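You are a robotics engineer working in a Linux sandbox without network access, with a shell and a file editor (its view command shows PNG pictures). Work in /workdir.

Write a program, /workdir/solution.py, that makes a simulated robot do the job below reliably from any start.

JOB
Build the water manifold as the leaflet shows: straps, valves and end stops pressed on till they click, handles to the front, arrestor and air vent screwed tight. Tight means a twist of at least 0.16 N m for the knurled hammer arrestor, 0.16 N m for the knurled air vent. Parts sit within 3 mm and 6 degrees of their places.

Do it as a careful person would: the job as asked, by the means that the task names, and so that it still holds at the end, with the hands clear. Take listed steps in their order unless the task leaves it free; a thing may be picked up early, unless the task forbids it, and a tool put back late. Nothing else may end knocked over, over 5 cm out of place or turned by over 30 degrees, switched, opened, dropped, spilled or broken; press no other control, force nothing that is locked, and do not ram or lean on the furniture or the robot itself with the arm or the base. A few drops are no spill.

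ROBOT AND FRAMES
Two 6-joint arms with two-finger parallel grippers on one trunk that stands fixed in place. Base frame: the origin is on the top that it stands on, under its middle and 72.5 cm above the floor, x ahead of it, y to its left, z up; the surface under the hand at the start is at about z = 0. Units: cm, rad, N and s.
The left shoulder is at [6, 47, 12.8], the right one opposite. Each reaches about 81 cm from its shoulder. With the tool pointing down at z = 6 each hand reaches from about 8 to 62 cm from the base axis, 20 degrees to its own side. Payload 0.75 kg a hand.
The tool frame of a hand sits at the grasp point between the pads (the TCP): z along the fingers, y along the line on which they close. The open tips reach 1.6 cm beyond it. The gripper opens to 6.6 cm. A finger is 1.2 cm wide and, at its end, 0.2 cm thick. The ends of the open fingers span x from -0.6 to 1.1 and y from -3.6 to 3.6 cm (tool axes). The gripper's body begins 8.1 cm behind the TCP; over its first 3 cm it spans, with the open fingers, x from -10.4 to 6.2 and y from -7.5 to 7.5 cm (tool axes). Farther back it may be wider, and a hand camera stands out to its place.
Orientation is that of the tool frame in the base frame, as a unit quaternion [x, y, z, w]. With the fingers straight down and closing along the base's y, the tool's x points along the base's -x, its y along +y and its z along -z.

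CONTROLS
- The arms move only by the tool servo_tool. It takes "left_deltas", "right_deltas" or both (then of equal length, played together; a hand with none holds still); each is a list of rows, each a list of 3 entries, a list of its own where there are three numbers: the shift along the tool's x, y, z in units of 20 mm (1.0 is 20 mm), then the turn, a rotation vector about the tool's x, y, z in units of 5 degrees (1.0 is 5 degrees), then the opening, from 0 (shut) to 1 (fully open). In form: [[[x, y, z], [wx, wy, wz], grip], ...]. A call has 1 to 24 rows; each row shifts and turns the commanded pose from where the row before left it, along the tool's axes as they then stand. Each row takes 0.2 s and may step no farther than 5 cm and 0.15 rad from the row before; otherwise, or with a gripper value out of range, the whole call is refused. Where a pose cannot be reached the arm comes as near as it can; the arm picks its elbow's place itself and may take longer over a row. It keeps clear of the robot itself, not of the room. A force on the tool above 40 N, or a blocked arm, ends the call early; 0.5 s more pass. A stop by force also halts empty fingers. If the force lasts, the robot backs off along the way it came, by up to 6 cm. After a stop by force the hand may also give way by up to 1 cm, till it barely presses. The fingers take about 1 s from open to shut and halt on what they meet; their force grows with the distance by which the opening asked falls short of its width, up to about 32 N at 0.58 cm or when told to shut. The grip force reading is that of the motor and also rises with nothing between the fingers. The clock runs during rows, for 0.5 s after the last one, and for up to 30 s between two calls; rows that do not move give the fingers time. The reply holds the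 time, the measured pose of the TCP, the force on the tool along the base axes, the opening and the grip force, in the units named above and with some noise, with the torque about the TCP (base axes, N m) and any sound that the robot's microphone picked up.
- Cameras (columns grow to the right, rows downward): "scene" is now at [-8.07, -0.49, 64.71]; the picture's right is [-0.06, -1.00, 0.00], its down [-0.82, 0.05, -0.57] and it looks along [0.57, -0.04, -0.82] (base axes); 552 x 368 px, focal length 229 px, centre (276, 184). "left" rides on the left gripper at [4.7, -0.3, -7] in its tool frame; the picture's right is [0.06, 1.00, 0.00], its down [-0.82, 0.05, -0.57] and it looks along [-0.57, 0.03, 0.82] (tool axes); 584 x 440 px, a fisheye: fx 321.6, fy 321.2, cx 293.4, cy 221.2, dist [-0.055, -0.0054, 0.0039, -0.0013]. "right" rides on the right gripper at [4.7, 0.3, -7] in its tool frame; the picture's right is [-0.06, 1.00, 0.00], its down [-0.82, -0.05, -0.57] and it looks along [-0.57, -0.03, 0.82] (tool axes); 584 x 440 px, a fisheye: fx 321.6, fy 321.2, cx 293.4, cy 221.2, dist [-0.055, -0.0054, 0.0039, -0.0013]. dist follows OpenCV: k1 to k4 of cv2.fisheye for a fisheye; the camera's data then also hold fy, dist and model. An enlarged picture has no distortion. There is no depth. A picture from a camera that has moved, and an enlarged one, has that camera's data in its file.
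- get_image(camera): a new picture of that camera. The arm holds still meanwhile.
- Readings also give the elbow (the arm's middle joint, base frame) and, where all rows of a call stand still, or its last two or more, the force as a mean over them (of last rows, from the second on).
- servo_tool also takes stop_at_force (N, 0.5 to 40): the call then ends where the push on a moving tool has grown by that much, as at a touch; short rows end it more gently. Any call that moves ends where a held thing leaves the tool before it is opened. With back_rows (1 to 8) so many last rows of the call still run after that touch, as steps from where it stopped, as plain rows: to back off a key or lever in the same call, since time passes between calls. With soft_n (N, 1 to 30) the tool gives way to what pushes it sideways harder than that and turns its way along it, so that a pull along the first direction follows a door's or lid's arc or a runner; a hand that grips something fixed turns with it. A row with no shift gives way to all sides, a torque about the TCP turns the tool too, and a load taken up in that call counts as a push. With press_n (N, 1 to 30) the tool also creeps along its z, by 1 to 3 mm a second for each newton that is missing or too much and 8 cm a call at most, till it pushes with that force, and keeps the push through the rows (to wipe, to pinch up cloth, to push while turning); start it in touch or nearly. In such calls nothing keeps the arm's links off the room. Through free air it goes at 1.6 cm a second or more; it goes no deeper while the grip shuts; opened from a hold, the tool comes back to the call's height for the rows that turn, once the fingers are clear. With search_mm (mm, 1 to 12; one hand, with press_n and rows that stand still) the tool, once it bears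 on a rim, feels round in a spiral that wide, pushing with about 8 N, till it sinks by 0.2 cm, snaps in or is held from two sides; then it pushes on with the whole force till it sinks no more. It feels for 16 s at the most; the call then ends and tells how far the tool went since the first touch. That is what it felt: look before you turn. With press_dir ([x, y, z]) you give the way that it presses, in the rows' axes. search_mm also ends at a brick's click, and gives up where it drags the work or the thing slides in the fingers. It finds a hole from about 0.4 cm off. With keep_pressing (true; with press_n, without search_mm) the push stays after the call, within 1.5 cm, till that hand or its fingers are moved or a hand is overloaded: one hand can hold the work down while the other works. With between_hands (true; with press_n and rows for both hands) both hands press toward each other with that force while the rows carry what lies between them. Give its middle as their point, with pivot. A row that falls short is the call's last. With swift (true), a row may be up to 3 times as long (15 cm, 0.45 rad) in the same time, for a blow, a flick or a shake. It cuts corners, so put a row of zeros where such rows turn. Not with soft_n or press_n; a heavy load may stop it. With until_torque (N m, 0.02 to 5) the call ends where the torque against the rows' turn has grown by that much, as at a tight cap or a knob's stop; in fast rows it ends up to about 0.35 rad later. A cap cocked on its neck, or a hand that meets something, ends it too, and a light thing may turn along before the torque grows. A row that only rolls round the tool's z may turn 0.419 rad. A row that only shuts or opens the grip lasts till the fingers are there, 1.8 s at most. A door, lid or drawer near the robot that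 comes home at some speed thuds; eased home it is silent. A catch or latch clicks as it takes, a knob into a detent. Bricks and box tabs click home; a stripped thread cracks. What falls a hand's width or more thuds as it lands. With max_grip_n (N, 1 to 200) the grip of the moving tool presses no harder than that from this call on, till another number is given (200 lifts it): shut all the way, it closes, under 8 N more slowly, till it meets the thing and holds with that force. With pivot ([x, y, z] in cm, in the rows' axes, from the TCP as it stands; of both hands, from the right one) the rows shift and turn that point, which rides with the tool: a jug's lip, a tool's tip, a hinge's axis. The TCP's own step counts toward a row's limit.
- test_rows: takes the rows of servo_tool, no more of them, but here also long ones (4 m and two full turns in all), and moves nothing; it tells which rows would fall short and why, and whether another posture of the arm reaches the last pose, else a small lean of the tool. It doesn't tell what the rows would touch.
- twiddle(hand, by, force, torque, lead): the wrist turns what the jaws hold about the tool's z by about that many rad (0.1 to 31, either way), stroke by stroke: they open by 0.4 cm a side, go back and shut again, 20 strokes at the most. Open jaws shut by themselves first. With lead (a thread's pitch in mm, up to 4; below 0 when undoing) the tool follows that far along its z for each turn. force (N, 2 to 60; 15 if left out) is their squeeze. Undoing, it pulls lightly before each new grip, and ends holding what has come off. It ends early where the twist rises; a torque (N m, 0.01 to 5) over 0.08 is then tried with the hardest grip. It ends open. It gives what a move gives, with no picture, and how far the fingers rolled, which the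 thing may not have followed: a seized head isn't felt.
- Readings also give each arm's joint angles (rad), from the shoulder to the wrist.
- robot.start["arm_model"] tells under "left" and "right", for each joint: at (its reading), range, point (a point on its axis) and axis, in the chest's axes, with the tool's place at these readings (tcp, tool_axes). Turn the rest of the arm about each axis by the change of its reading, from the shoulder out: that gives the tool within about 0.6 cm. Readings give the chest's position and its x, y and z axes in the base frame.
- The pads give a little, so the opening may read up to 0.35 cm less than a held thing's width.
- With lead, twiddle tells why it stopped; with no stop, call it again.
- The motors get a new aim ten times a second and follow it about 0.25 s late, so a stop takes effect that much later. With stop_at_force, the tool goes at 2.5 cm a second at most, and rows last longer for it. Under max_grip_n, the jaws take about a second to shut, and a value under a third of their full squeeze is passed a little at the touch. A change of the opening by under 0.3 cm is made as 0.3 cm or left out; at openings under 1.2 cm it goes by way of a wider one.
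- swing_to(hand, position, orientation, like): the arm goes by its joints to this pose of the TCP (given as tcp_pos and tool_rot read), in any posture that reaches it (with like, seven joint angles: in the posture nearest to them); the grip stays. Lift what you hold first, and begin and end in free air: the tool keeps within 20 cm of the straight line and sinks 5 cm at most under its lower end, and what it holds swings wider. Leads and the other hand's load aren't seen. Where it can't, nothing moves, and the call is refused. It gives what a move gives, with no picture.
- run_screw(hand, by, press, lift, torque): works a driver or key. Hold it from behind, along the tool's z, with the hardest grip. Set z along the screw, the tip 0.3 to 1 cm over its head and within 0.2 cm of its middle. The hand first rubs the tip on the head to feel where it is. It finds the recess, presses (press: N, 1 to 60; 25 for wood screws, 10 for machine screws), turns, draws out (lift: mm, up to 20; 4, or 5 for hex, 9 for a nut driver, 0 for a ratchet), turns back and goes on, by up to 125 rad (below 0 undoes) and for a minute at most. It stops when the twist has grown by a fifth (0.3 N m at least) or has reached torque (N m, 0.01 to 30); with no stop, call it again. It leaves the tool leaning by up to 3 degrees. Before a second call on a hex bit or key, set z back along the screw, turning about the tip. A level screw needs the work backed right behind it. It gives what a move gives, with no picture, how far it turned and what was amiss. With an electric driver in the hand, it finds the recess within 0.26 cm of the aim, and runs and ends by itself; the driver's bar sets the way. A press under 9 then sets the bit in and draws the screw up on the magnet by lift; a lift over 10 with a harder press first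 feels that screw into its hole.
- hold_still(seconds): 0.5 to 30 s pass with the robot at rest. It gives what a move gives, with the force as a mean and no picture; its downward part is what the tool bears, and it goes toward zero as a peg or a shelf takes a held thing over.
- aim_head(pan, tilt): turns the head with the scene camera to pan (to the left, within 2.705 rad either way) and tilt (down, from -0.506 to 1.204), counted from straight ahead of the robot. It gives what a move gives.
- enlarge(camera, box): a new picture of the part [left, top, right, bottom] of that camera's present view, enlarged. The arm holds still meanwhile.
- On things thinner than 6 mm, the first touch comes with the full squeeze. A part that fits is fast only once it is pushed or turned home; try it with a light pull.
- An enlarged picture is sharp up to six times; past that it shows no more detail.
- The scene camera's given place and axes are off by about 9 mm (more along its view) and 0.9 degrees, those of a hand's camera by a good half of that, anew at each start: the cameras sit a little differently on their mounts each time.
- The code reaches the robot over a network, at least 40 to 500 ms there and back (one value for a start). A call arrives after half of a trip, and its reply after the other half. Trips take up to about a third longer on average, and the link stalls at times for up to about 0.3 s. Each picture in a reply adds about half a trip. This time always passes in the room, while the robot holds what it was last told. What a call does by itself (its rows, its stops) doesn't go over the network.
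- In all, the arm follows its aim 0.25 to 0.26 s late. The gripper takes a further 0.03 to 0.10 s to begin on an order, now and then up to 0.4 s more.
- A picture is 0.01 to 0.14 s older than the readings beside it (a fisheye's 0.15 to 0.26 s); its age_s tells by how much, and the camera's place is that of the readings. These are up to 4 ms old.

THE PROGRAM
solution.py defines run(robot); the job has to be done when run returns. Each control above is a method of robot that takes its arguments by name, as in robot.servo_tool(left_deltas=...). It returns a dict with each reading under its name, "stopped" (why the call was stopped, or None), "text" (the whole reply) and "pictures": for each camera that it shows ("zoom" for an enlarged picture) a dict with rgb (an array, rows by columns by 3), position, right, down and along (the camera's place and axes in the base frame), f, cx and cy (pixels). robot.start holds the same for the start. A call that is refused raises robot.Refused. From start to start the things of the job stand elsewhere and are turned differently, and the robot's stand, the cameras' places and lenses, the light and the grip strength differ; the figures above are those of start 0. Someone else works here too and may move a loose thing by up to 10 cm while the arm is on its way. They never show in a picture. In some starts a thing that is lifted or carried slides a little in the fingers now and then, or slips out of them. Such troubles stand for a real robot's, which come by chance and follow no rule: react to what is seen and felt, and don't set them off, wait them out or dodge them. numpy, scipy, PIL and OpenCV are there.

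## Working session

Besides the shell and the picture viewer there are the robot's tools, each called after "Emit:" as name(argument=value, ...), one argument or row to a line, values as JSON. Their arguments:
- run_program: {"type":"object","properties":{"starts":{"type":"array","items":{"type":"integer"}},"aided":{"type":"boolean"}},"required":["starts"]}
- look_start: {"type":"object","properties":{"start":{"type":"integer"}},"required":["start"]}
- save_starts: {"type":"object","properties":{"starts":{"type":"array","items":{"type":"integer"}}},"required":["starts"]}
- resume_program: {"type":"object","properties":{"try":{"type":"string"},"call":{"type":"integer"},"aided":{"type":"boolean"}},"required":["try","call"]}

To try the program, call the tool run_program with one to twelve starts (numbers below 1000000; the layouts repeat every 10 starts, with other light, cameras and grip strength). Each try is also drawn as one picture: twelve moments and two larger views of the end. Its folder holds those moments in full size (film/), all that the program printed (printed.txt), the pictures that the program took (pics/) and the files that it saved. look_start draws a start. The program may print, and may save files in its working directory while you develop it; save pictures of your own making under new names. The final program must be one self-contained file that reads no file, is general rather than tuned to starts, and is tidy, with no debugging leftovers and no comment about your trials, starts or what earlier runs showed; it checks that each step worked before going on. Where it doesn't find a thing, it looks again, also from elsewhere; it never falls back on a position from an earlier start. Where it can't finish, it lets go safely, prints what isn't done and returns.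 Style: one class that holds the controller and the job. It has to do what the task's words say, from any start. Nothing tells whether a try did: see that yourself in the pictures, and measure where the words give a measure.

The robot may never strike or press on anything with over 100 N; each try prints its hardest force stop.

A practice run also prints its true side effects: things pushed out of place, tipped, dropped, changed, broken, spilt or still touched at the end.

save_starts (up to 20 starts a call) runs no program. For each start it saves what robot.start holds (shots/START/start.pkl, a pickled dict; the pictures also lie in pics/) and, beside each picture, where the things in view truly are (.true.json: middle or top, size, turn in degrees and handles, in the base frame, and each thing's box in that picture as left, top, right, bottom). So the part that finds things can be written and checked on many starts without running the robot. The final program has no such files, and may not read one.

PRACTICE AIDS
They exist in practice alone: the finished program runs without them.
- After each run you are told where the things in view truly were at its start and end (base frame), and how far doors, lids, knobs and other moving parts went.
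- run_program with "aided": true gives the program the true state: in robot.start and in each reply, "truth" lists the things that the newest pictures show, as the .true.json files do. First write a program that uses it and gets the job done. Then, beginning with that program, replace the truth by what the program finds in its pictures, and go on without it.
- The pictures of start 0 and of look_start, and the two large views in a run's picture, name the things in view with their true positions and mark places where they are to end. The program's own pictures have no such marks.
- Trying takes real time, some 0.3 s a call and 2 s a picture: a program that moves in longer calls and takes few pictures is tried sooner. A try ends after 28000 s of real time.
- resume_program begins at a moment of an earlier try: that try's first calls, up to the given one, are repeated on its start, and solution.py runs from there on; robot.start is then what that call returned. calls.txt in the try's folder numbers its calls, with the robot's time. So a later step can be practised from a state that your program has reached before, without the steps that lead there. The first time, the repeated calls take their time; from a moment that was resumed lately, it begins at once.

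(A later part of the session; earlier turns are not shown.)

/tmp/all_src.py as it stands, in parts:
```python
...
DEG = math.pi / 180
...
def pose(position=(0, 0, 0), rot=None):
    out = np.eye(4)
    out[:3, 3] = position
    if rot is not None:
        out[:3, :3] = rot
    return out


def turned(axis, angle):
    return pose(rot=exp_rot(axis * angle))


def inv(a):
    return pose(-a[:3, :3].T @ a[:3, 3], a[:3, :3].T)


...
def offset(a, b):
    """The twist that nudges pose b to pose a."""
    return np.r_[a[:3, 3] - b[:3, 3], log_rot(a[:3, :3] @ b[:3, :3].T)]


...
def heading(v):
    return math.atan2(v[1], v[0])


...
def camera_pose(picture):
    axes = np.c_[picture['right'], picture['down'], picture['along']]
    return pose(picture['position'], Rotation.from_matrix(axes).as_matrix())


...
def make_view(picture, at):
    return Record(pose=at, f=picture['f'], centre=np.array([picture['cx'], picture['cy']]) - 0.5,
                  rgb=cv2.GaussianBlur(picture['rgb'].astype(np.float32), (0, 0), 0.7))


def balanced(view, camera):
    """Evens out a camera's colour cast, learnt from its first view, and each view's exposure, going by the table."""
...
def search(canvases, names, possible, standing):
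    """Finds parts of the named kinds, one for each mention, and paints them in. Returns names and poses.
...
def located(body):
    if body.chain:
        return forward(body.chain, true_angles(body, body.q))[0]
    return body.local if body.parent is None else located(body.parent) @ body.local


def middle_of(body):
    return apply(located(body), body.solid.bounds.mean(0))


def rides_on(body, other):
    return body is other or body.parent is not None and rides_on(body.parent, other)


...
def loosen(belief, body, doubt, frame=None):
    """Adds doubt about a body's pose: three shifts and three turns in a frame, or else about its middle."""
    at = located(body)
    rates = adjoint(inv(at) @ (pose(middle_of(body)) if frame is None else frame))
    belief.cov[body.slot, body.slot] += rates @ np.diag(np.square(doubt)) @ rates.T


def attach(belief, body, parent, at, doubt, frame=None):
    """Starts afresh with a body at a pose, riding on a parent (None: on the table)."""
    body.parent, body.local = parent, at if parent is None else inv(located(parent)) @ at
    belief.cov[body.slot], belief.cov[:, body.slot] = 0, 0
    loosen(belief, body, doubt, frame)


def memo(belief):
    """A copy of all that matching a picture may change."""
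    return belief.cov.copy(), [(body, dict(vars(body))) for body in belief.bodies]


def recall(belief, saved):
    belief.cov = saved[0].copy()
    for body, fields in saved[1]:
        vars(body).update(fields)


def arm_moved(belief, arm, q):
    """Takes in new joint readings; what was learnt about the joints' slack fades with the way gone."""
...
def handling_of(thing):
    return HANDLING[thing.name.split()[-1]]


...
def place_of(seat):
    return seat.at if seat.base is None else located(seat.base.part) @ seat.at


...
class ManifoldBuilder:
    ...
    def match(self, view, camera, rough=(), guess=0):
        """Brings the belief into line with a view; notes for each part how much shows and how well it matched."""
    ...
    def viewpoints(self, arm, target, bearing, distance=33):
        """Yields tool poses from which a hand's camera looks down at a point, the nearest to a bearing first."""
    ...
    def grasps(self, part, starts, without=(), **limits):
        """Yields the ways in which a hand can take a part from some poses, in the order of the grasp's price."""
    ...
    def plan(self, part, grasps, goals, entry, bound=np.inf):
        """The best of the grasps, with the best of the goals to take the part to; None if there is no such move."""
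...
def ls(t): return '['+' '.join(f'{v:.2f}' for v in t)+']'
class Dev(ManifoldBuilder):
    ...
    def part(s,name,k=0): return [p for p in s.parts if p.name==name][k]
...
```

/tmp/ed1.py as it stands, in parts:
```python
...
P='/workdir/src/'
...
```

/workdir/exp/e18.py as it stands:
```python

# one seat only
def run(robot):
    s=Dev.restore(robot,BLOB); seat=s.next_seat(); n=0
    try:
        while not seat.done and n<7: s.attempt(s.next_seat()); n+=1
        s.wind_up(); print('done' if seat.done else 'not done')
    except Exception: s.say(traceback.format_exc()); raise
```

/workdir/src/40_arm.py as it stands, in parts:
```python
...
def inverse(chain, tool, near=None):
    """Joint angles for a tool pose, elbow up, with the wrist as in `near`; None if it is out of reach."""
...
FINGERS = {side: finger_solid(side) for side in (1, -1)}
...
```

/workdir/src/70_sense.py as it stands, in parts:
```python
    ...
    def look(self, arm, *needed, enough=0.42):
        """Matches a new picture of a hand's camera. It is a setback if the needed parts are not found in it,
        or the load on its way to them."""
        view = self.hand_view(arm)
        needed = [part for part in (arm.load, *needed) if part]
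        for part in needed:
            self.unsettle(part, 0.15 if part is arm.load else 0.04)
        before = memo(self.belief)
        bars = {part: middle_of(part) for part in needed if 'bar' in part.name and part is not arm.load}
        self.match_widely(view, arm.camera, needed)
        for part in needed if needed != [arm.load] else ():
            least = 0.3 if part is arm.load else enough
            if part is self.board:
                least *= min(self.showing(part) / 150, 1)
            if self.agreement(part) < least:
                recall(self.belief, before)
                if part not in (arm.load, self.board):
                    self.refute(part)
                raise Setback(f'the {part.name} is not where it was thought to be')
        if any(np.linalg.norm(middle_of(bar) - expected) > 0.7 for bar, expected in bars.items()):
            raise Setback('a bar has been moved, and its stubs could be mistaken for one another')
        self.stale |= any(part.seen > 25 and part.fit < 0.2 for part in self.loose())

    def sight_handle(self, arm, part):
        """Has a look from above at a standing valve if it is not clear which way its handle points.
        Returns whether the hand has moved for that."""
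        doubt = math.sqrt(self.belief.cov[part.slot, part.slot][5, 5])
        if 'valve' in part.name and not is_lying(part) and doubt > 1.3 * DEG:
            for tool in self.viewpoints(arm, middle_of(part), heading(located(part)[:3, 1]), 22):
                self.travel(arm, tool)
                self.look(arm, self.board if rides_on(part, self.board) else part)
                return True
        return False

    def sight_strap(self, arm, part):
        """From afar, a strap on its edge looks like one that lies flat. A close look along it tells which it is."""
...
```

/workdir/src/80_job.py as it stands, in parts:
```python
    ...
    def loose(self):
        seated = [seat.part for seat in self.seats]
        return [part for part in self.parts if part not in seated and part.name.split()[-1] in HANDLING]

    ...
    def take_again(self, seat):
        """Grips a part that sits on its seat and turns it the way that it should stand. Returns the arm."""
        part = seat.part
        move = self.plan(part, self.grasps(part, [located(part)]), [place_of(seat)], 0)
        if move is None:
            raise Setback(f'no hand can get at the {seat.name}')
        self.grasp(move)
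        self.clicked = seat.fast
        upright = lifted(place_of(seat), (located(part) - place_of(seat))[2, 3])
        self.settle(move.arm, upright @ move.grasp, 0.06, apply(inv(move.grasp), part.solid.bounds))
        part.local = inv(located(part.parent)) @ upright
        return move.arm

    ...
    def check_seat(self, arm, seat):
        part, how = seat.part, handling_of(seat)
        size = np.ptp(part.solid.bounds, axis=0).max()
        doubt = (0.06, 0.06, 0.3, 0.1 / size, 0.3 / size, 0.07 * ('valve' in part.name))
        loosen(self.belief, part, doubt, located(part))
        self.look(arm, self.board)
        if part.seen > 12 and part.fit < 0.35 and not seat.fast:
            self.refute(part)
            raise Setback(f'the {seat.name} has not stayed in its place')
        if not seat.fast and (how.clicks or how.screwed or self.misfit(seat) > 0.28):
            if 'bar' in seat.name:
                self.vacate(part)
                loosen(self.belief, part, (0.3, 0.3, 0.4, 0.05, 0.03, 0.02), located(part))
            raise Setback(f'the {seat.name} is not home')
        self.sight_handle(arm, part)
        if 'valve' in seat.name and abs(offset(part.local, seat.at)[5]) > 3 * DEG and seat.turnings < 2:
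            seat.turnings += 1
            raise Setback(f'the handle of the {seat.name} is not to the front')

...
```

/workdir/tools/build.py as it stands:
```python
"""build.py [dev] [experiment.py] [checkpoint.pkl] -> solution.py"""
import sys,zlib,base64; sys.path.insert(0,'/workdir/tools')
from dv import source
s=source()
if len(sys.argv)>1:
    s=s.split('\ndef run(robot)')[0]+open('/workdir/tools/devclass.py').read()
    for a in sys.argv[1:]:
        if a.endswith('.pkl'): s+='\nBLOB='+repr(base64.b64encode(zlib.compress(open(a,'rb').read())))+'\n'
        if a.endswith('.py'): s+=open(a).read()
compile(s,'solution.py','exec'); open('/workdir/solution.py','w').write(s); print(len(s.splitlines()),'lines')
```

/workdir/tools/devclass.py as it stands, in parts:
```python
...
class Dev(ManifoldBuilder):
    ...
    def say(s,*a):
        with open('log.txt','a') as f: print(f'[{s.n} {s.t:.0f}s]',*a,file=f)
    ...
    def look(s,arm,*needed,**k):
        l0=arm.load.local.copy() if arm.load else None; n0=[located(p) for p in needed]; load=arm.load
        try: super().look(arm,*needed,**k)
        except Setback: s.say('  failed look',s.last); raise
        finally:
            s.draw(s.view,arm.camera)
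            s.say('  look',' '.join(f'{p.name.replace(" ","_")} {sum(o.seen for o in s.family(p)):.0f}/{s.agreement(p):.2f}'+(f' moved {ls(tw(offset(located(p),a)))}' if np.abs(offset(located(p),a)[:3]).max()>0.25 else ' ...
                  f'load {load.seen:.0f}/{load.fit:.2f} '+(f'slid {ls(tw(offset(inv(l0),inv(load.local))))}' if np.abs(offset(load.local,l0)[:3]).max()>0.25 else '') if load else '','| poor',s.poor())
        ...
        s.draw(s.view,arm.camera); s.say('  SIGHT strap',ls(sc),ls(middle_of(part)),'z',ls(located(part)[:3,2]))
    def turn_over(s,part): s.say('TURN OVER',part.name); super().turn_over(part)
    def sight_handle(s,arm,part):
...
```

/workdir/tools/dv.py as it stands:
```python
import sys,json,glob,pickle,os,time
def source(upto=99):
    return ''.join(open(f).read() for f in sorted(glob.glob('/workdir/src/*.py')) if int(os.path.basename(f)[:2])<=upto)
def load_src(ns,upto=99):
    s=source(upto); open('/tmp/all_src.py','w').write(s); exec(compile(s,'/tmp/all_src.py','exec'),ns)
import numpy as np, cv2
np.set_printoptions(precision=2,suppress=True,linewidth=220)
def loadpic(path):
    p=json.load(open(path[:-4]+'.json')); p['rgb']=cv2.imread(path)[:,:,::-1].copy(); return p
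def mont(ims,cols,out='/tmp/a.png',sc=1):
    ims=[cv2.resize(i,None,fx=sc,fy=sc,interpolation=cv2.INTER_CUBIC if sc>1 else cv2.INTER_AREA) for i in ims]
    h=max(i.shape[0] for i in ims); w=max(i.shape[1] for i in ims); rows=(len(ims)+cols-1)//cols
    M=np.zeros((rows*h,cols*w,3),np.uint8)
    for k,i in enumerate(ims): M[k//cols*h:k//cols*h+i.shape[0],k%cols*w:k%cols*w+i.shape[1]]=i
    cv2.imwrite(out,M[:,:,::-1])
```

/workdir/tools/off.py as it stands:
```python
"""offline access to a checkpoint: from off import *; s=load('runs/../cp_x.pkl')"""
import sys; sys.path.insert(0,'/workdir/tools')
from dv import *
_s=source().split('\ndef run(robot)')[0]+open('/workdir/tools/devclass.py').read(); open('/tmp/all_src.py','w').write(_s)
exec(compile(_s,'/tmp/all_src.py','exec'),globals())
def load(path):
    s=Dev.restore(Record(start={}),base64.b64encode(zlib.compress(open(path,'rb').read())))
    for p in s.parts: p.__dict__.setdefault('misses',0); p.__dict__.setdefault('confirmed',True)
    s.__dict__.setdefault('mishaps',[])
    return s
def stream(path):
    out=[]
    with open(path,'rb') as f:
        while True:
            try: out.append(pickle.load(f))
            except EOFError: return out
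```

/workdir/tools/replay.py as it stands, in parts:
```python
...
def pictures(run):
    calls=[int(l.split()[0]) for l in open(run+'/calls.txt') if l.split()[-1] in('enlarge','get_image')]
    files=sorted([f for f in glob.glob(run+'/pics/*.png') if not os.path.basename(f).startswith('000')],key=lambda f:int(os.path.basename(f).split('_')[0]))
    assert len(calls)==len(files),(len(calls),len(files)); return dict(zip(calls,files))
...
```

View /tmp/m.png

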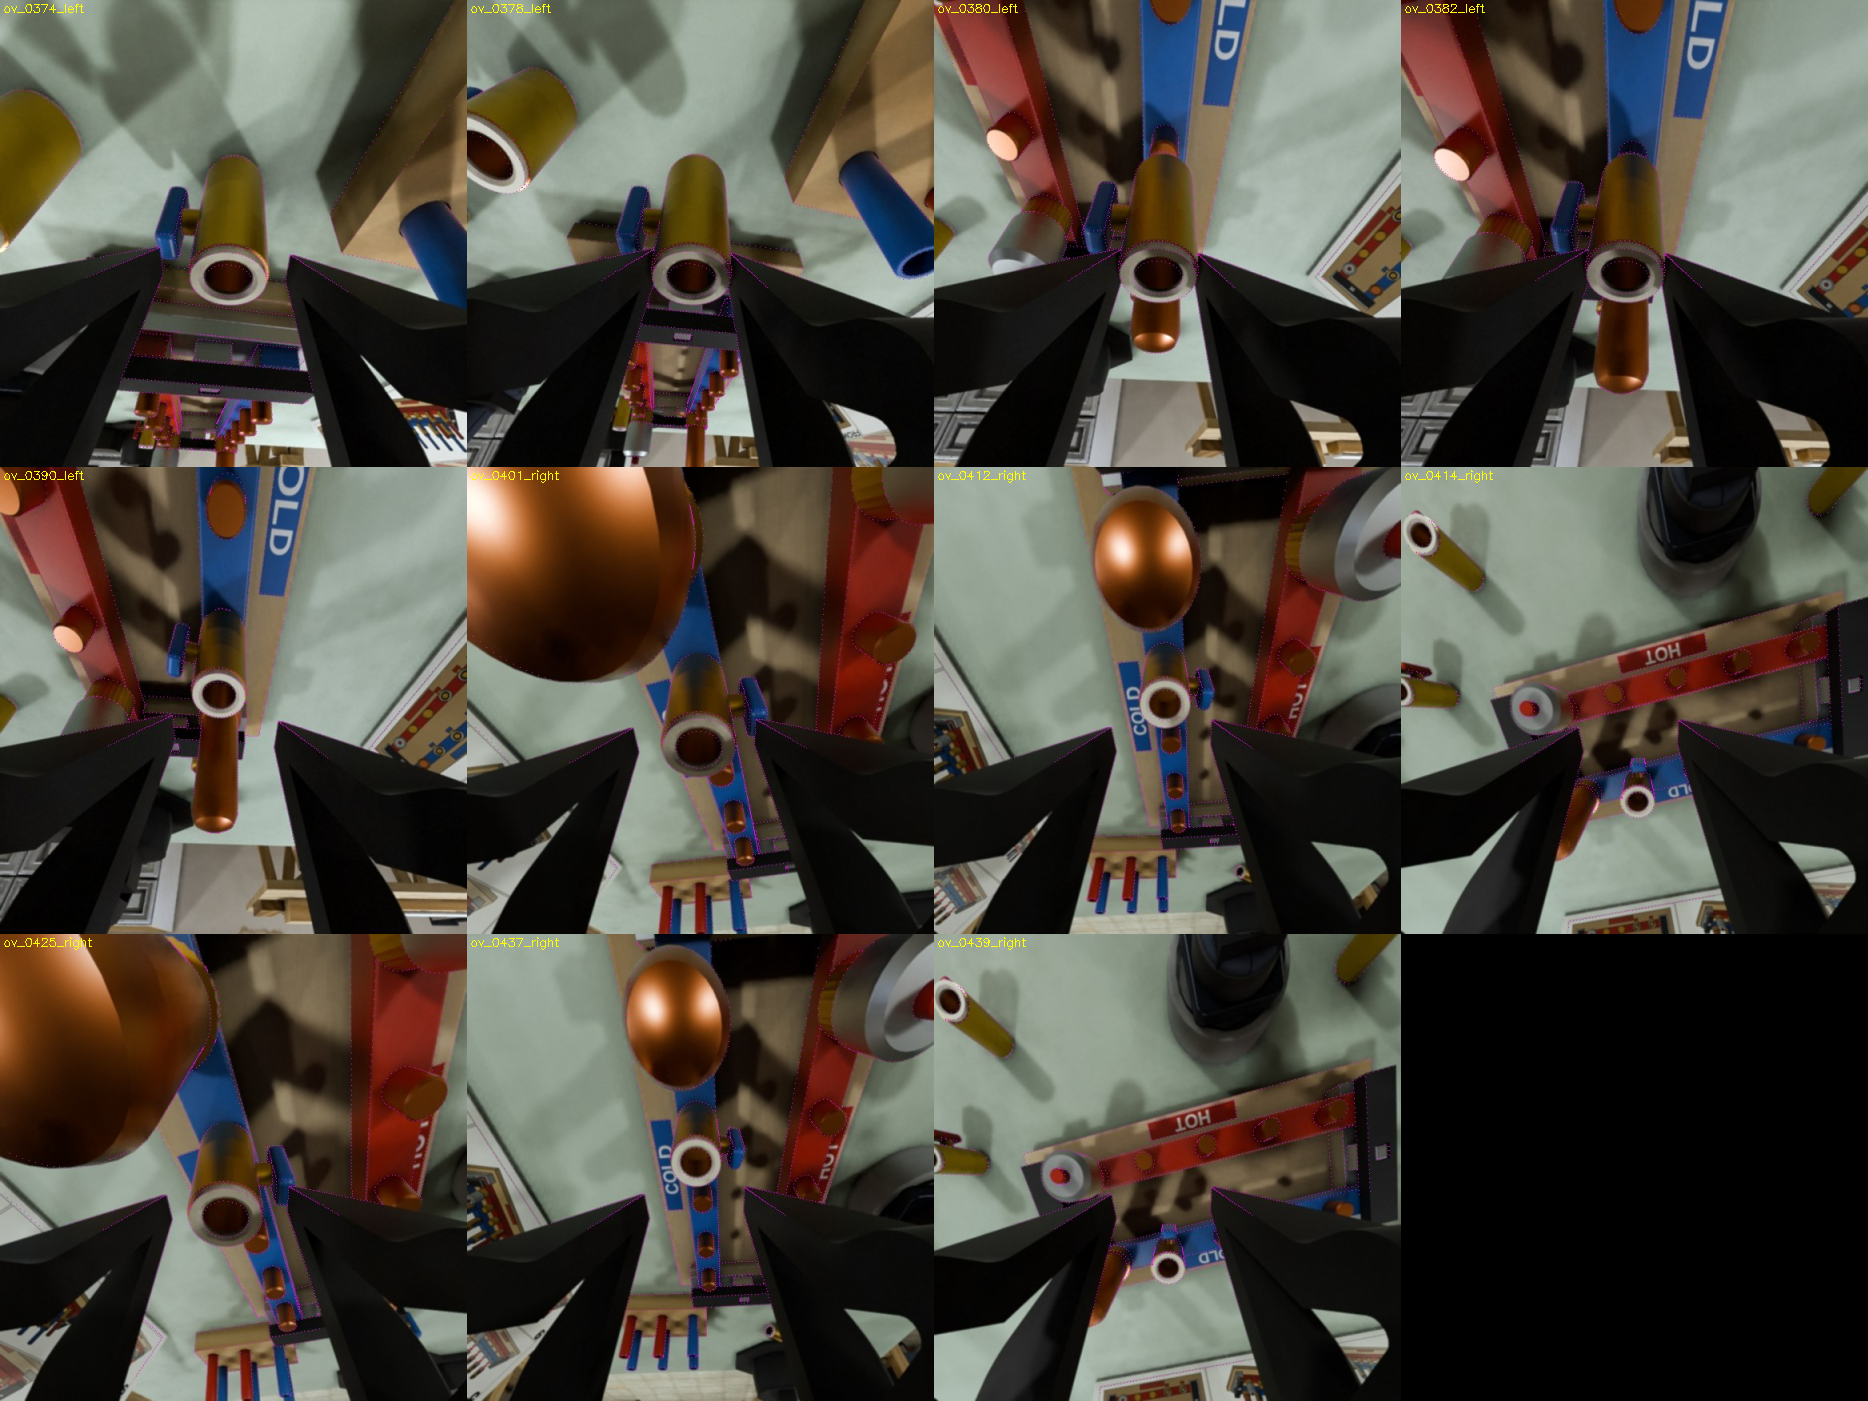

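```bash
cd /workdir && cat > /tmp/t17.py <<'E'
import sys; sys.path.insert(0,'/workdir/tools')
from off import *
import re, collections
rows=[]
for d in sorted(glob.glob('/workdir/runs/03[5-9]_start*')+glob.glob('/workdir/runs/04[04]_start*')):
    if not os.path.exists(d+'/log.txt'): continue
    cur=None
    for l in open(d+'/log.txt'):
        if m:=re.search(r'FILL (\d+) (.*)',l): seat=int(m[1]); name=m[2].strip(); cur=None
        if 'PICK' in l and 'valve' in l:
            m=re.search(r'(left|right) cost (\S+) tilt (\S+) h (\(.*?\)).*hid (\d)',l); cur=dict(run=d[-12:],seat=seat,arm=m[1],tilt=int(m[3]),h=m[4],hid=m[5],slide=0,n=0)
        if cur and (m:=re.search(r'push (\d+) went \[(\S+) (\S+) (\S+)',l)): cur['slide']+=float(m[4]); cur['n']+=1
        if cur and (m:=re.search(r'DONE \w+ valve misfit \S+ \[(.*?)\]',l)): cur['yaw']=float(m[1].split()[5]); rows.append(cur); cur=None
        if cur and 'SETBACK the handle' in l:
            n=l.split()[0][1:]
            try:
                s=load(f'{d}/cp_{seat:02d}_{n}.pkl'); cur['yaw']=offset(s.seats[seat].part.local,s.seats[seat].at)[5]/DEG
            except Exception as e: cur['yaw']=99
            rows.append(cur); print(cur); cur=None
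g=collections.defaultdict(list)
for r in rows: g[r['h'],r['tilt']].append(r)
for k in sorted(g): y=np.array([r['yaw'] for r in g[k]]); print(k,len(y),'rms',round(float(np.sqrt((y**2).mean())),1),'max',round(float(np.abs(y).max()),1),'slide',round(np.mean([r['slide'] for r in g[k]]),2),round(min(r['slide'] for r in g[k]),2))
print([(r['h'],r['tilt'],round(r['slide'],2),round(r['yaw'],1)) for r in rows if r['slide']<-0.7])
E
cd /tmp && OMP_NUM_THREADS=1 python3 /tmp/t17.py; cd /workdir; sed -n 1,119p src/55_plan.py | grep -n "def grasp_pose" -A14; grep -n "def hand_shape" -B12 -A14 src/*.py | cut -c1-170
```

```text
{'run': '038_start181', 'seat': 11, 'arm': 'right', 'tilt': -10, 'h': '(0, 0, 4.5)', 'hid': '0', 'slide': -0.14, 'n': 1, 'yaw': np.float64(3.453524798003199)}
{'run': '038_start184', 'seat': 8, 'arm': 'left', 'tilt': 20, 'h': '(0, 0, 4.5)', 'hid': '1', 'slide': -0.16, 'n': 1, 'yaw': np.float64(3.8484356277270977)}
{'run': '044_start249', 'seat': 7, 'arm': 'left', 'tilt': 20, 'h': '(0, 0, 5.85)', 'hid': '0', 'slide': -1.01, 'n': 1, 'yaw': np.float64(-9.494798170619655)}
('(0, 0, 4.5)', -25) 7 rms 0.8 max 1.3 slide -0.22 -0.44
('(0, 0, 4.5)', -20) 11 rms 0.8 max 1.5 slide -0.2 -0.46
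('(0, 0, 4.5)', -10) 24 rms 1.1 max 3.5 slide -0.21 -0.4
('(0, 0, 4.5)', 0) 33 rms 0.5 max 1.0 slide -0.26 -0.72
('(0, 0, 4.5)', 10) 41 rms 0.4 max 0.8 slide -0.22 -0.76
('(0, 0, 4.5)', 20) 27 rms 1.0 max 3.8 slide -0.21 -0.46
('(0, 0, 4.5)', 30) 12 rms 0.4 max 1.0 slide -0.27 -0.45
('(0, 0, 5.4)', -10) 1 rms 1.9 max 1.9 slide -0.38 -0.38
('(0, 0, 5.4)', 20) 3 rms 0.6 max 1.0 slide -0.24 -0.29
('(0, 0, 5.4)', 30) 1 rms 2.1 max 2.1 slide -0.23 -0.23
('(0, 0, 5.85)', 10) 3 rms 1.1 max 1.7 slide -0.69 -1.36
('(0, 0, 5.85)', 20) 18 rms 2.4 max 9.5 slide -0.92 -1.9
('(0, 0, 5.85)', 30) 18 rms 0.5 max 1.0 slide -0.46 -1.41
[('(0, 0, 5.85)', 30, -1.09, -0.6), ('(0, 0, 5.85)', 20, -1.4, 0.7), ('(0, 0, 5.85)', 20, -1.9, -0.5), ('(0, 0, 5.85)', 30, -1.31, 0.6), ('(0, 0, 5.85)', 20, -1.29, 0.1), ('(0, 0, 4.5)', 0, -0.72, 0.1), ('(0, 0, 5.85)', 30, -1.19, 0.8), ('(0, 0, 5.85)', 20, -1.32, 1.2), ('(0, 0, 5.85)', 20, -1.47, 1.4), ('(0, 0, 5.85)', 20, -0.74, 0.5), ('(0, 0, 5.85)', 20, -1.42, -0.9), ('(0, 0, 5.85)', 10, -1.36, -1.7), ('(0, 0, 4.5)', 10, -0.76, -0.1), ('(0, 0, 5.85)', 30, -1.41, 0.6), ('(0, 0, 5.85)', 20, -1.45, 1.3), ('(0, 0, 5.85)', 20, -1.14, 0.6), ('(0, 0, 5.85)', 20, -1.51, -0.7), ('(0, 0, 5.85)', 20, -1.01, np.float64(-9.5))]
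104:def grasp_pose(point, yaw, tilt, depth, roll=0.0):
105-    """The tool's pose in a part's frame: a point of the part lies between the pads, `depth` beyond the TCP."""
106-    return pose(point) @ turned(Z, yaw) @ turned(Y, -tilt) @ DOWN @ turned(Z, roll) @ pose((-0.3 * depth, 0, -depth))
107-
108-
109-# ---------------------------------------------------------------- the leaflet's plan
110-
111-def handling(holds, entry, forces, **others):
112-    """How a kind of part is held and fitted.
113-
114-    holds: where it can be gripped; spare ones serve only to carry it. These, the depths and the tilts of the grasp
115-    come with the best first.
116-    turns: in how many headings it looks the same. entry: how high over its place it meets its seat.
117-    forces: how hard it is pressed, time after time. halfway: the poses in which it rests while it is turned over."""
118-    usual = dict(turns=24, depths=(0.3, 1), tilts=(20, 10, 0, 30, -10, 35, -20, 25, 15, -15, -25, 40), spare=[],
src/40_arm.py-80-FINGERS = {side: finger_solid(side) for side in (1, -1)}
src/40_arm.py-81-PALM = solid(block(OPAQUE, (-2.7, 2.7), (-7.5, 7.5), (-11.6, -8.1)),
src/40_arm.py-82-             block(OPAQUE, (-4.2, 4.2), (-4.2, 4.2), (-24, -10)),
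src/40_arm.py-83-             block(OPAQUE, (-11.2, -3), (-2.6, 2.6), (-15.2, -9.8)))
src/40_arm.py-84-LENS = solid(block(OPAQUE, (2.7, 6.3), (-1.4, 1.4), (-9, -6.7)))
src/40_arm.py-85-UPPER_ARM = solid(block(OPAQUE, (-4, 4), (-5, 5), (-4, 33)), block(OPAQUE, (-4, 10), (-5, 5), (25, 34)))
src/40_arm.py-86-FOREARM = solid(block(OPAQUE, (-4.2, 4.2), (-4.2, 4.2), (-4, 33)))
src/40_arm.py-87-PEDESTAL = solid(lathe(OPAQUE, [(0, 12), (2.5, 12), (6, 7), (17, 7)]), block(OPAQUE, (-26, 0), (-8, 8), (0, 4)))
src/40_arm.py-88-MAST = solid(lathe(OPAQUE, [(0, 6), (2, 6), (7, 3.5)]),
src/40_arm.py-89-             block(OPAQUE, (-4, 3), (-2.8, 2.8), (0, 50), ((-19, -12.5), (-3.8, 3.8))))
src/40_arm.py-90-
src/40_arm.py-91-
src/40_arm.py:92:def hand_shape(tool, width):
src/40_arm.py-93-    """The solids of a hand, with their poses."""
src/40_arm.py-94-    fingers = [(shape, tool @ pose(Y * side * width / 2)) for side, shape in FINGERS.items()]
src/40_arm.py-95-    return [*fingers, (PALM, tool), (LENS, tool)]
src/40_arm.py-96-
src/40_arm.py-97-
src/40_arm.py-98-def arm_shape(chain, q, width):
src/40_arm.py-99-    tool, places, _ = forward(chain, q)
src/40_arm.py-100-    return [*hand_shape(tool, width), (UPPER_ARM, pose(places[1], spins('z', q[0]) @ spins('y', q[1]))),
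src/40_arm.py-101-            (FOREARM, pose(places[2], spins('z', q[0]) @ spins('y', q[1] + q[2])))]
```

```bash
cd /workdir && cat > /tmp/t18.py <<'E'
import sys; sys.path.insert(0,'/workdir/tools')
from replay import *
os.chdir('/tmp')
run='/workdir/runs/044_start249'; P=pictures(run)
s=load(run+'/cp_07_414.pkl'); s.say=lambda *a:None; seat=s.seats[7]; part=seat.part; start=memo(s.belief)
for c in (390,399,401,412,414,423,425,437,439):
    recall(s.belief,start); pic=loadpic(P[c]); k=int(c!=390); arm=s.arms[k]
    arm_moved(s.belief,arm,inverse(arm.nominal,camera_pose(pic)@inv(S0.arms[k].camera.local))); arm.width=4.4 if c in(399,401,423,425) else 3.65
    for f,sd in zip(arm.fingers,FINGERS): f.local=pose(Y*sd*arm.width/2)
    v=balanced(make_view(pic,located(arm.camera)),arm.camera); s.match(v,arm.camera); before=memo(s.belief); out=[]
    for g,d in ((0,0.07),(0,0.15),(-8,0.15),(-16,0.15)):
        recall(s.belief,before); attach(s.belief,part,part.parent,place_of(seat)@turned(Z,g*DEG),(0.03,0.03,0.1,0.005,0.005,d),place_of(seat)); s.match(v,arm.camera)
        out.append(f'{offset(part.local,seat.at)[5]/DEG:.1f}/{part.fit:.2f}')
    print(c,out)
recall(s.belief,start)
for holds in (handling_of(part).holds[:1],handling_of(part).holds[:2]):
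    m=s.plan(part,s.grasps(part,[located(part)],holds=holds),[place_of(seat)],0)
    if m: g=m.grasp; print('  ',m.arm.side,'cost',m.cost,'tilt',math.degrees(math.atan2(-g[2,0],-g[2,2])),m.point,m.width,m.gap,'tool y in part',ls(g[:3,1]),'tool z',ls(g[:3,2]),'tcp',ls(g[:3,3]))
    else: print('none')
E
OMP_NUM_THREADS=1 python3 /tmp/t18.py; cat tools/exp/e18.py; sed -n 66,80p src/40_arm.py
```

```text
390 ['-9.4/0.73', '-10.7/0.76', '-10.9/0.76', '-11.2/0.77']
399 ['1.7/0.54', '-4.8/0.52', '-12.7/0.69', '-12.8/0.69']
401 ['-1.9/0.48', '-4.7/0.49', '-12.2/0.60', '-12.3/0.59']
412 ['-0.2/0.49', '-2.2/0.49', '-15.8/0.67', '-16.0/0.66']
414 ['0.0/0.41', '-0.1/0.41', '-13.4/0.55', '-13.7/0.55']
423 ['0.4/0.51', '0.6/0.51', '-15.7/0.68', '-16.0/0.67']
425 ['1.0/0.48', '1.2/0.48', '-15.9/0.61', '-16.0/0.61']
437 ['0.0/0.47', '-11.3/0.50', '-15.9/0.64', '-16.1/0.64']
439 ['0.3/0.41', '0.7/0.39', '-13.9/0.56', '-14.2/0.55']
   right cost 1.6626873150458226 tilt 20.0 (0, 0, 4.5) 2.68 1.8 tool y in part [0.71 0.71 0.00] tool z [0.24 -0.24 -0.94] tcp [-0.01 0.01 4.81]
   right cost 1.6626873150458226 tilt 20.0 (0, 0, 4.5) 2.68 1.8 tool y in part [0.71 0.71 0.00] tool z [0.24 -0.24 -0.94] tcp [-0.01 0.01 4.81]
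    other = np.r_[q[:3], q[3] + math.pi, -q[4], q[5] + math.pi]
    return min((near + wrap(option - near) for option in (q, other)), key=lambda o: np.abs(o - near).sum())


# ---------------------------------------------------------------- the robot's own shape

def finger_solid(side):
    """The wedge at the end is exact and can be matched; the frame behind it is only enclosed."""
    return solid(block(BLACK, (-1.53, 1.7), (side * 0.39, side * 2.0), (-2.5, 1.6), ((-0.11, 0.89), (0, side * 0.16))),
                 block(OPAQUE, (-2.4, 3.5), (side * 0.2, side * 2.7), (-5.5, -2.45),
                       ((-1.6, 1.85), (side * 0.3, side * 2.1))),
                 block(OPAQUE, (-2.7, 3.5), (side * 0.2, side * 2.7), (-8.1, -5.5)))


FINGERS = {side: finger_solid(side) for side in (1, -1)}
cat: tools/exp/e18.py: No such file or directory
```

```bash
cd /workdir && python3 - <<'E'
def sub(p,old,new):
    s=open(p).read(); assert s.count(old)==1,(p,old,s.count(old)); open(p,'w').write(s.replace(old,new))
p='src/70_sense.py'
sub(p,'''        or the load on its way to them."""
''','''        or the load on its way to them. Returns the view."""
''')
sub(p,'''        self.stale |= any(part.seen > 25 and part.fit < 0.2 for part in self.loose())
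''','''        self.stale |= any(part.seen > 25 and part.fit < 0.2 for part in self.loose())
        return view

    def match_handle(self, view, camera, part):
        """A handle that is turned by more than its own width is easily missed: tries it turned either way."""
        after, best = memo(self.belief), (part.fit + 0.04, memo(self.belief))
        for turn in (0.2, -0.2) if 'valve' in part.name and rides_on(part, self.board) else ():
            recall(self.belief, after)
            part.local = part.local @ turned(Z, turn)
            loosen(self.belief, part, (0.03, 0.03, 0.1, 0.005, 0.005, 0.15), located(part))
            self.match(view, camera)
            best = max(best, (part.fit, memo(self.belief)), key=lambda item: item[0])
        recall(self.belief, best[1])
''')
sub(p,'''                self.look(arm, self.board if rides_on(part, self.board) else part)
''','''                view = self.look(arm, self.board if rides_on(part, self.board) else part)
                self.match_handle(view, arm.camera, part)
''')
p='src/80_job.py'
sub(p,'''        """Grips a part that sits on its seat and turns it the way that it should stand. Returns the arm."""
        part = seat.part
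        move = self.plan(part, self.grasps(part, [located(part)]), [place_of(seat)], 0)
''','''        """Grips a part that sits on its seat and turns it the way that it should stand; one that has clicked
        needs a deep grip for that. Returns the arm."""
        part, holds = seat.part, handling_of(seat).holds
        moves = (self.plan(part, self.grasps(part, [located(part)], holds=holds[:count]), [place_of(seat)], 0)
                 for count in range(1 if seat.fast else len(holds), len(holds) + 1))
        move = next(filter(None, moves), None)
''')
sub(p,'''        loosen(self.belief, part, doubt, located(part))
        self.look(arm, self.board)
''','''        loosen(self.belief, part, doubt, located(part))
        self.match_handle(self.look(arm, self.board), arm.camera, part)
''')
sub(p,'''        if 'valve' in seat.name and abs(offset(part.local, seat.at)[5]) > 3 * DEG and seat.turnings < 2:
''','''        if 'valve' in seat.name and abs(offset(part.local, seat.at)[5]) > (3 if seat.turnings < 2 else 4.5) * DEG:
''')
p='tools/devclass.py'
sub(p,"        try: super().look(arm,*needed,**k)\n","        try: return super().look(arm,*needed,**k)\n")
sub(p,"    def turn_over(s,part):","""    def match_handle(s,view,camera,part):
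        l,f=part.local.copy(),part.fit; super().match_handle(view,camera,part)
        if abs(offset(part.local,l)[5])>1e-6: s.say(f'  HANDLE turned {offset(part.local,l)[5]/DEG:.1f} fit {f:.2f} -> {part.fit:.2f}')
    def turn_over(s,part):""")
E
awk 'length>120' src/*.py; nproc
cat > /tmp/t19.py <<'E'
import sys; sys.path.insert(0,'/workdir/tools')
from replay import *
import re
os.chdir('/tmp')
for run in sys.argv[1:]:
    P=pictures(run); out=[]
    for l in open(run+'/log.txt'):
        if m:=re.search(r'FILL (\d+) ',l): k=int(m[1])
        if re.search(r'DONE \w+ valve',l):
            n=int(l.split()[0][1:]); cp=glob.glob(f'{run}/cp_*_{n}.pkl')
            if not cp or n not in P: continue
            s=load(cp[0]); s.say=lambda *a:None; seat=s.seats[k]; part=seat.part
            arm=s.arms[int('right' in glob.glob(f'{run}/ov_{n:04d}_*')[0])]
            v=balanced(make_view(loadpic(P[n]),located(arm.camera)),arm.camera); y0=offset(part.local,seat.at)[5]/DEG; f0=part.fit; st=memo(s.belief)
            s.match_handle(v,arm.camera,part); y1=offset(part.local,seat.at)[5]/DEG; r=[]
            for wrong in (14,-14):   # believed pose is off by this much: is it found again?
                recall(s.belief,st); part.local=part.local@turned(Z,wrong*DEG); loosen(s.belief,part,(0.06,0.06,0.3,0.016,0.05,0.07),located(part)); s.match(v,arm.camera); a=offset(part.local,seat.at)[5]/DEG-y0
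                s.match_handle(v,arm.camera,part); r+=[a,offset(part.local,seat.at)[5]/DEG-y0]
            print(run[-3:],k,f'{y0:.1f} {y1:.1f}',*[f'{x:.1f}' for x in r],flush=True)
E
ls -d /workdir/runs/044_start* /workdir/runs/040_start* | OMP_NUM_THREADS=1 xargs -P $(nproc) -n 2 python3 /tmp/t19.py > /tmp/t19.out 2>/tmp/t19.err; tail -3 /tmp/t19.err; python3 - <<'E'
import numpy as np
a=np.loadtxt('/tmp/t19.out'); print(len(a),'checks; changed:',a[np.abs(a[:,2]-a[:,3])>0.3].tolist())
print('14 deg error left >6 deg: single start',(np.abs(a[:,[4,6]])>6).sum(),' multi start',(np.abs(a[:,[5,7]])>6).sum(),'of',2*len(a))
E
```

```text
2
138 checks; changed: []
14 deg error left >6 deg: single start 60  multi start 15 of 276
```

```bash
cd /workdir && sed -i 's/for turn in (0.2, -0.2) if/for turn in (0.14, -0.14, 0.28, -0.28) if/; s/(part.fit + 0.04, memo/(part.fit + 0.03, memo/' src/70_sense.py && grep -n "0.14, -0.14\|part.fit + 0.03" src/70_sense.py
ls -d /workdir/runs/044_start* /workdir/runs/040_start* | OMP_NUM_THREADS=1 xargs -P 2 -n 2 python3 /tmp/t19.py > /tmp/t19.out 2>/tmp/t19.err; tail -3 /tmp/t19.err; python3 - <<'E'
import numpy as np
a=np.loadtxt('/tmp/t19.out'); print(len(a),'checks; changed:',a[np.abs(a[:,2]-a[:,3])>0.3].tolist())
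print('14 deg error left >6 deg: single start',(np.abs(a[:,[4,6]])>6).sum(),' multi start',(np.abs(a[:,[5,7]])>6).sum(),'of',2*len(a))
print(a[(np.abs(a[:,[5,7]])>6).any(1)])
E
find . -name e18.py | xargs cat
```

```text
126:        after, best = memo(self.belief), (part.fit + 0.03, memo(self.belief))
127:        for turn in (0.14, -0.14, 0.28, -0.28) if 'valve' in part.name and rides_on(part, self.board) else ():
138 checks; changed: [[234.0, 8.0, -0.9, -1.9, 6.8, -0.9, -5.8, -2.5]]
14 deg error left >6 deg: single start 60  multi start 13 of 276
[[196.   11.   -0.   -0.    1.4   1.4 -14.  -14. ]
 [199.   11.    0.    0.   14.   14.  -14.  -14. ]
 [237.   12.    0.    0.    7.8   7.8 -14.  -14. ]
 [247.   12.    0.    0.    8.7   8.7 -14.  -14. ]
 [239.   11.   -0.   -0.   14.   14.  -14.  -14. ]
 [239.   12.    0.    0.   14.   14.  -14.  -14. ]
 [249.   11.    0.    0.   14.   14.  -14.  -14. ]]

# one seat only
def run(robot):
    s=Dev.restore(robot,BLOB); seat=s.next_seat(); n=0
    try:
        while not seat.done and n<7: s.attempt(s.next_seat()); n+=1
        s.wind_up(); print('done' if seat.done else 'not done')
    except Exception: s.say(traceback.format_exc()); raise
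```

```bash
cd /workdir && for r in 044_start239 044_start237 040_start196; do grep -B4 "DONE red valve" runs/$r/log.txt | cut -c1-150; done; echo; grep -h -B1 "DONE .* valve" runs/04[04]_start*/log.txt | grep "handle sd" | awk '{v=($6=="SIGHT")?$8:$5; print (v>2?"over2":"ok"), $6}' | sort | uniq -c
```

```text
[527 1133s]   > servo_tool  heard: snap snap
[527 1133s]   push 22 went [-0.04 -0.07 -0.36 0.08 0.31 -0.20] F [1.5, 2.1, 23.6] T [-0.18, -0.04, 0.02] w 2.58 q [1.28 0.77 0.88 0.51 1.57 -1.83]
[531 1138s]   look board 452/0.72  | poor 
[531 1138s]   handle sd 4.0 
[531 1138s] DONE red valve misfit 0.12 [-0.02 -0.01 -0.07 0.50 0.18 -0.00] 83/0.68
--
[572 1245s]   > servo_tool  heard: snap snap
[572 1245s]   push 22 went [-0.04 0.03 -0.15 -0.61 0.28 0.15] F [-2.4, -4.5, 21.6] T [0.01, 0.01, -0.02] w 2.58 q [1.23 0.48 1.39 0.56 1.30 -1.74]
[576 1249s]   look board 533/0.68  | poor board:29/0.48 blue_valve:24/0.42
[576 1249s]   handle sd 4.0 
[576 1249s] DONE red valve misfit 0.14 [-0.01 -0.01 -0.11 0.33 0.19 0.00] 72/0.59
[380 863s]   > servo_tool  heard: snap snap
[380 863s]   push 22 went [0.02 0.08 -0.27 -0.14 0.19 -0.08] F [-1.1, -3.7, 25.2] T [-0.23, -0.11, 0.11] w 2.63 q [1.25 0.72 0.93 0.56 1.58 1.25]
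[384 868s]   look board 552/0.73  | poor 
[384 868s]   handle sd 1.0 
[384 868s] DONE red valve misfit 0.11 [-0.00 0.00 0.10 -0.08 -0.15 0.08] 51/0.73
--
[401 910s]   > servo_tool  heard: snap snap
[401 910s]   push 22 went [0.03 -0.06 -0.18 -0.00 0.11 -0.02] F [1.2, -2.1, 26.4] T [-0.17, -0.14, -0.02] w 2.57 q [1.16 0.37 1.57 0.75 1.14 -1.65]
[405 915s]   look board 543/0.70  | poor 
[405 915s]   handle sd 4.0 
[405 915s] DONE red valve misfit 0.14 [-0.00 0.00 -0.08 0.71 -0.21 0.00] 102/0.72
[520 1130s]   > servo_tool  heard: snap snap
[520 1130s]   push 22 went [-0.14 0.08 -0.21 -0.15 0.06 0.03] F [0.7, 1.0, 24.5] T [-0.19, 0.05, 0.02] w 2.63 q [1.15 0.71 0.93 0.38 1.40 -1.52]
[524 1134s]   look board 441/0.72  | poor 
[524 1134s]   handle sd 1.2 
[524 1134s] DONE red valve misfit 0.04 [-0.01 -0.01 -0.02 0.17 0.10 -0.01] 101/0.72
--
[582 1261s]   > servo_tool  heard: snap snap
[582 1261s]   push 26 went [0.03 0.06 -0.14 0.12 -0.06 0.06] F [2.3, 3.1, 25.7] T [-0.11, 0.11, 0.05] w 2.56 q [1.19 0.54 1.21 0.17 1.33 1.41]
[586 1266s]   look board 771/0.73  | poor vent:13/0.31
[586 1266s]   handle sd 0.8 
[586 1266s] DONE red valve misfit 0.10 [0.02 -0.01 -0.05 -0.00 0.35 0.59] 107/0.83

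    122 ok 
     10 ok SIGHT
      6 over2 
```

```bash
cd /workdir && cat > /tmp/t20.py <<'E'
import sys; sys.path.insert(0,'/workdir/tools')
from replay import *
for run,cp,k in (('044_start239','cp_12_531',11),('044_start239','cp_13_576',12),('044_start237','cp_13_405',12),('044_start247',None,12),('044_start249',None,11),('040_start199',None,11)):
    f=f'/workdir/runs/{run}/{cp}.pkl' if cp else sorted(glob.glob(f'/workdir/runs/{run}/cp_{k+1}_*'))[0]
    s=load(f); s.say=lambda *a:None; part=s.seats[k].part; print(run,k,ls(middle_of(part)),[a.side for a in s.arms if not a.parked])
    for arm in s.arms:
        for dist in (22,17,28,33):
            out=[]
            for tool in itertools.islice(s.viewpoints(arm,middle_of(part),heading(located(part)[:3,1]),dist),3):
                cam=tool@arm.camera.local; d=cam[:3,3]-middle_of(part); out.append((round(heading(d)/DEG),round(math.degrees(math.acos(d[2]/np.linalg.norm(d))))))
            print('   ',arm.side,dist,out)
E
cd /tmp; OMP_NUM_THREADS=1 python3 /tmp/t20.py
```

```text
044_start239 11 [11.92 6.02 8.62] ['right']
    left 22 []
    left 17 []
    left 28 [(45, 30), (0, 30)]
    left 33 [(45, 30), (0, 30)]
    right 22 []
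    right 17 []
    right 28 []
    right 33 []
044_start239 12 [11.87 0.60 8.60] ['right']
    left 22 []
    left 17 []
    left 28 []
    left 33 [(45, 30)]
    right 22 []
    right 17 []
    right 28 []
    right 33 [(-45, 30)]
044_start237 12 [12.69 0.02 8.61] ['right']
    left 22 []
    left 17 []
    left 28 [(44, 30), (-1, 30)]
    left 33 [(44, 30)]
    right 22 []
    right 17 []
    right 28 [(-46, 30), (-1, 30)]
    right 33 [(-46, 30)]
044_start247 12 [12.33 0.51 8.67] ['right']
    left 22 []
    left 17 []
    left 28 [(45, 30), (0, 30)]
    left 33 [(45, 30)]
    right 22 []
    right 17 []
    right 28 [(-45, 30), (0, 30)]
    right 33 [(-45, 30)]
044_start249 11 [12.11 6.01 8.55] ['right']
    left 22 []
    left 17 []
    left 28 [(45, 30), (0, 30)]
    left 33 [(45, 30), (0, 30)]
    right 22 []
    right 17 []
    right 28 []
    right 33 []
040_start199 11 [12.31 6.13 8.67] ['right']
    left 22 []
    left 17 []
    left 28 [(45, 30), (0, 30)]
    left 33 [(45, 30), (0, 30)]
    right 22 []
    right 17 []
    right 28 []
    right 33 []
```

```bash
cd /workdir && python3 - <<'E'
p='src/70_sense.py'; s=open(p).read()
old=s[s.index("    def match_handle("):s.index("    def sight_handle(")]
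new='''    def match_handle(self, view, camera, part):
        """The handle of a seated valve is easily missed when it is far off: also tries it turned either way."""
        before = memo(self.belief)
        tried = [(part.fit + 0.03, before)]
        for turn in (0.14, -0.14, 0.28, -0.28) if 'valve' in part.name and rides_on(part, self.board) else ():
            recall(self.belief, before)
            part.local = part.local @ turned(Z, turn)
            loosen(self.belief, part, (0.03, 0.03, 0.1, 0.005, 0.005, 0.15), located(part))
            self.match(view, camera)
            tried.append((part.fit, memo(self.belief)))
        recall(self.belief, max(tried, key=lambda item: item[0])[1])

'''
open(p,'w').write(s.replace(old,new))
E
awk 'length>120' src/*.py; python3 tools/build.py dev $(find . -name e18.py | head -1) runs/044_start249/cp_07_414.pkl
```

```text
2419 lines
```

Emit:
resume_program(
  try="044_start249",
  call=414,
  aided=false,
)

```text
start 249: the program ran to its end; ended at 1090 s after 31 calls; force stops 0; side effects: none; picture: runs/045_start249/film.png
truly, at the start (base frame, cm): blue manifold bar middle [35.6, -8.1, 2.4], turned -88.0 degrees; blue pex pipe middle [24.6, 25.3, 4.9], turned -93.0 degrees; blue pex pipe middle [29.6, 25.0, 4.9], turned -93.0 degrees; blue pex pipe middle [34.6, 24.7, 4.9], turned -93.0 degrees; blue pex pipe middle [24.3, 20.3, 4.9], turned -93.0 degrees; red manifold bar middle [29.1, -4.7, 2.4], turned -89.0 degrees; red pex pipe middle [29.3, 20.0, 4.9], turned -93.0 degrees; red pex pipe middle [34.3, 19.7, 4.9], turned -93.0 degrees; blue shut-off valve middle [8.4, 19.7, 3.1], turned -90.0 degrees; blue shut-off valve middle [-0.7, 12.9, 3.1], turned -108.0 degrees; blue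 shut-off valve middle [7.7, 31.1, 1.2], turned -132.0 degrees; blue shut-off valve middle [16.3, 18.8, 3.1], turned -84.0 degrees; knurled hammer arrestor middle [25.9, -26.7, 5.4], turned -85.0 degrees; red shut-off valve middle [7.1, -29.3, 3.1], turned -88.0 degrees; red shut-off valve middle [-2.9, -22.2, 3.1], turned -71.0 degrees; brass end stop middle [18.9, -28.6, 1.5], turned -98.0 degrees
truly, at the end (base frame, cm): blue manifold bar middle [21.2, -4.9, 5.4], turned -90.0 degrees; blue pex pipe middle [24.6, 25.3, 4.9], turned -93.0 degrees; blue pex pipe middle [29.6, 25.0, 4.9], turned -93.0 degrees; blue pex pipe middle [34.6, 24.7, 4.9], turned -93.0 degrees; blue pex pipe middle [24.3, 20.3, 4.9], turned -93.0 degrees; red manifold bar middle [12.8, -4.9, 5.4], turned -90.0 degrees; red pex pipe middle [29.3, 20.0, 4.9], turned -93.0 degrees; red pex pipe middle [34.3, 19.7, 4.9], turned -93.0 degrees; blue shut-off valve middle [8.4, 19.7, 3.1], turned -90.0 degrees; blue shut-off valve middle [-0.7, 12.9, 3.1], turned -108.0 degrees; blue shut-off valve middle [7.7, 31.1, 1.2], turned -132.0 degrees; blue shut-off valve middle [20.5, -10.3, 8.7], turned -91.0 degrees; knurled hammer arrestor middle [21.2, -15.7, 11.0], turned -78.0 degrees; red shut-off valve middle [7.1, -29.3, 3.1], turned -88.0 degrees; red shut-off valve middle [-2.9, -22.2, 3.1], turned -71.0 degrees; brass end stop middle [18.9, -28.6, 1.5], turned -98.0 degrees
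done
```

```bash
cd /workdir && cut -c1-150 runs/045_start249/log.txt && cp -r src src_bak_046 && python3 tools/build.py && python3 -m py_compile solution.py && cp solution.py solution_046.py && grep -c "open(\|pickle\|truth\|DEV" solution.py; diff solution_042.py solution.py
```

```text
[421 1028s] SURVEY 4s missing [] poor 
[421 1028s] FILL 7 blue valve
[424 1046s]   look board 695/0.65  | poor 
[424 1046s]   handle sd 0.8 
[426 1050s]   look board 658/0.59  | poor arrestor:18/0.41
[428 1055s]   settled 2 [0.02 0.04 0.04 0.13 -0.17 -0.19]
[430 1059s]   > servo_tool  heard: pop pop
[435 1066s]   settled 6 [-0.01 0.04 0.14 0.25 -0.02 -0.15]
[437 1070s]   > servo_tool  heard: snap snap
[437 1070s]   push 22 went [0.01 0.06 -0.24 0.30 -0.26 -0.00] F [0.3, 0.5, 27.8] T [-0.14, 0.17, -0.13] w 2.59 q [1.14 0.39 1.48 0.12 1.52 -2.75]
[441 1075s]   look board 625/0.67  | poor 
[441 1075s]   handle sd 1.1 
[441 1075s] DONE blue valve misfit 0.04 [-0.01 -0.01 -0.02 0.04 0.17 -0.43] 121/0.66
2285 lines
0
1535c1535
<         or the load on its way to them."""
---
>         or the load on its way to them. Returns the view."""
1554a1555,1567
>         return view
> 
>     def match_handle(self, view, camera, part):
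>         """The handle of a seated valve is easily missed when it is far off: also tries it turned either way."""
>         before = memo(self.belief)
>         tried = [(part.fit + 0.03, before)]
>         for turn in (0.14, -0.14, 0.28, -0.28) if 'valve' in part.name and rides_on(part, self.board) else ():
>             recall(self.belief, before)
>             part.local = part.local @ turned(Z, turn)
>             loosen(self.belief, part, (0.03, 0.03, 0.1, 0.005, 0.005, 0.15), located(part))
>             self.match(view, camera)
>             tried.append((part.fit, memo(self.belief)))
>         recall(self.belief, max(tried, key=lambda item: item[0])[1])
1563c1576,1577
<                 self.look(arm, self.board if rides_on(part, self.board) else part)
---
>                 view = self.look(arm, self.board if rides_on(part, self.board) else part)
>                 self.match_handle(view, arm.camera, part)
2147,2149c2161,2166
<         """Grips a part that sits on its seat and turns it the way that it should stand. Returns the arm."""
<         part = seat.part
<         move = self.plan(part, self.grasps(part, [located(part)]), [place_of(seat)], 0)
---
>         """Grips a part that sits on its seat and turns it the way that it should stand; one that has clicked
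>         needs a deep grip for that. Returns the arm."""
>         part, holds = seat.part, handling_of(seat).holds
>         moves = (self.plan(part, self.grasps(part, [located(part)], holds=holds[:count]), [place_of(seat)], 0)
>                  for count in range(1 if seat.fast else len(holds), len(holds) + 1))
>         move = next(filter(None, moves), None)
2183c2200
<         self.look(arm, self.board)
---
>         self.match_handle(self.look(arm, self.board), arm.camera, part)
2193c2210
<         if 'valve' in seat.name and abs(offset(part.local, seat.at)[5]) > 3 * DEG and seat.turnings < 2:
---
>         if 'valve' in seat.name and abs(offset(part.local, seat.at)[5]) > (3 if seat.turnings < 2 else 4.5) * DEG:
```

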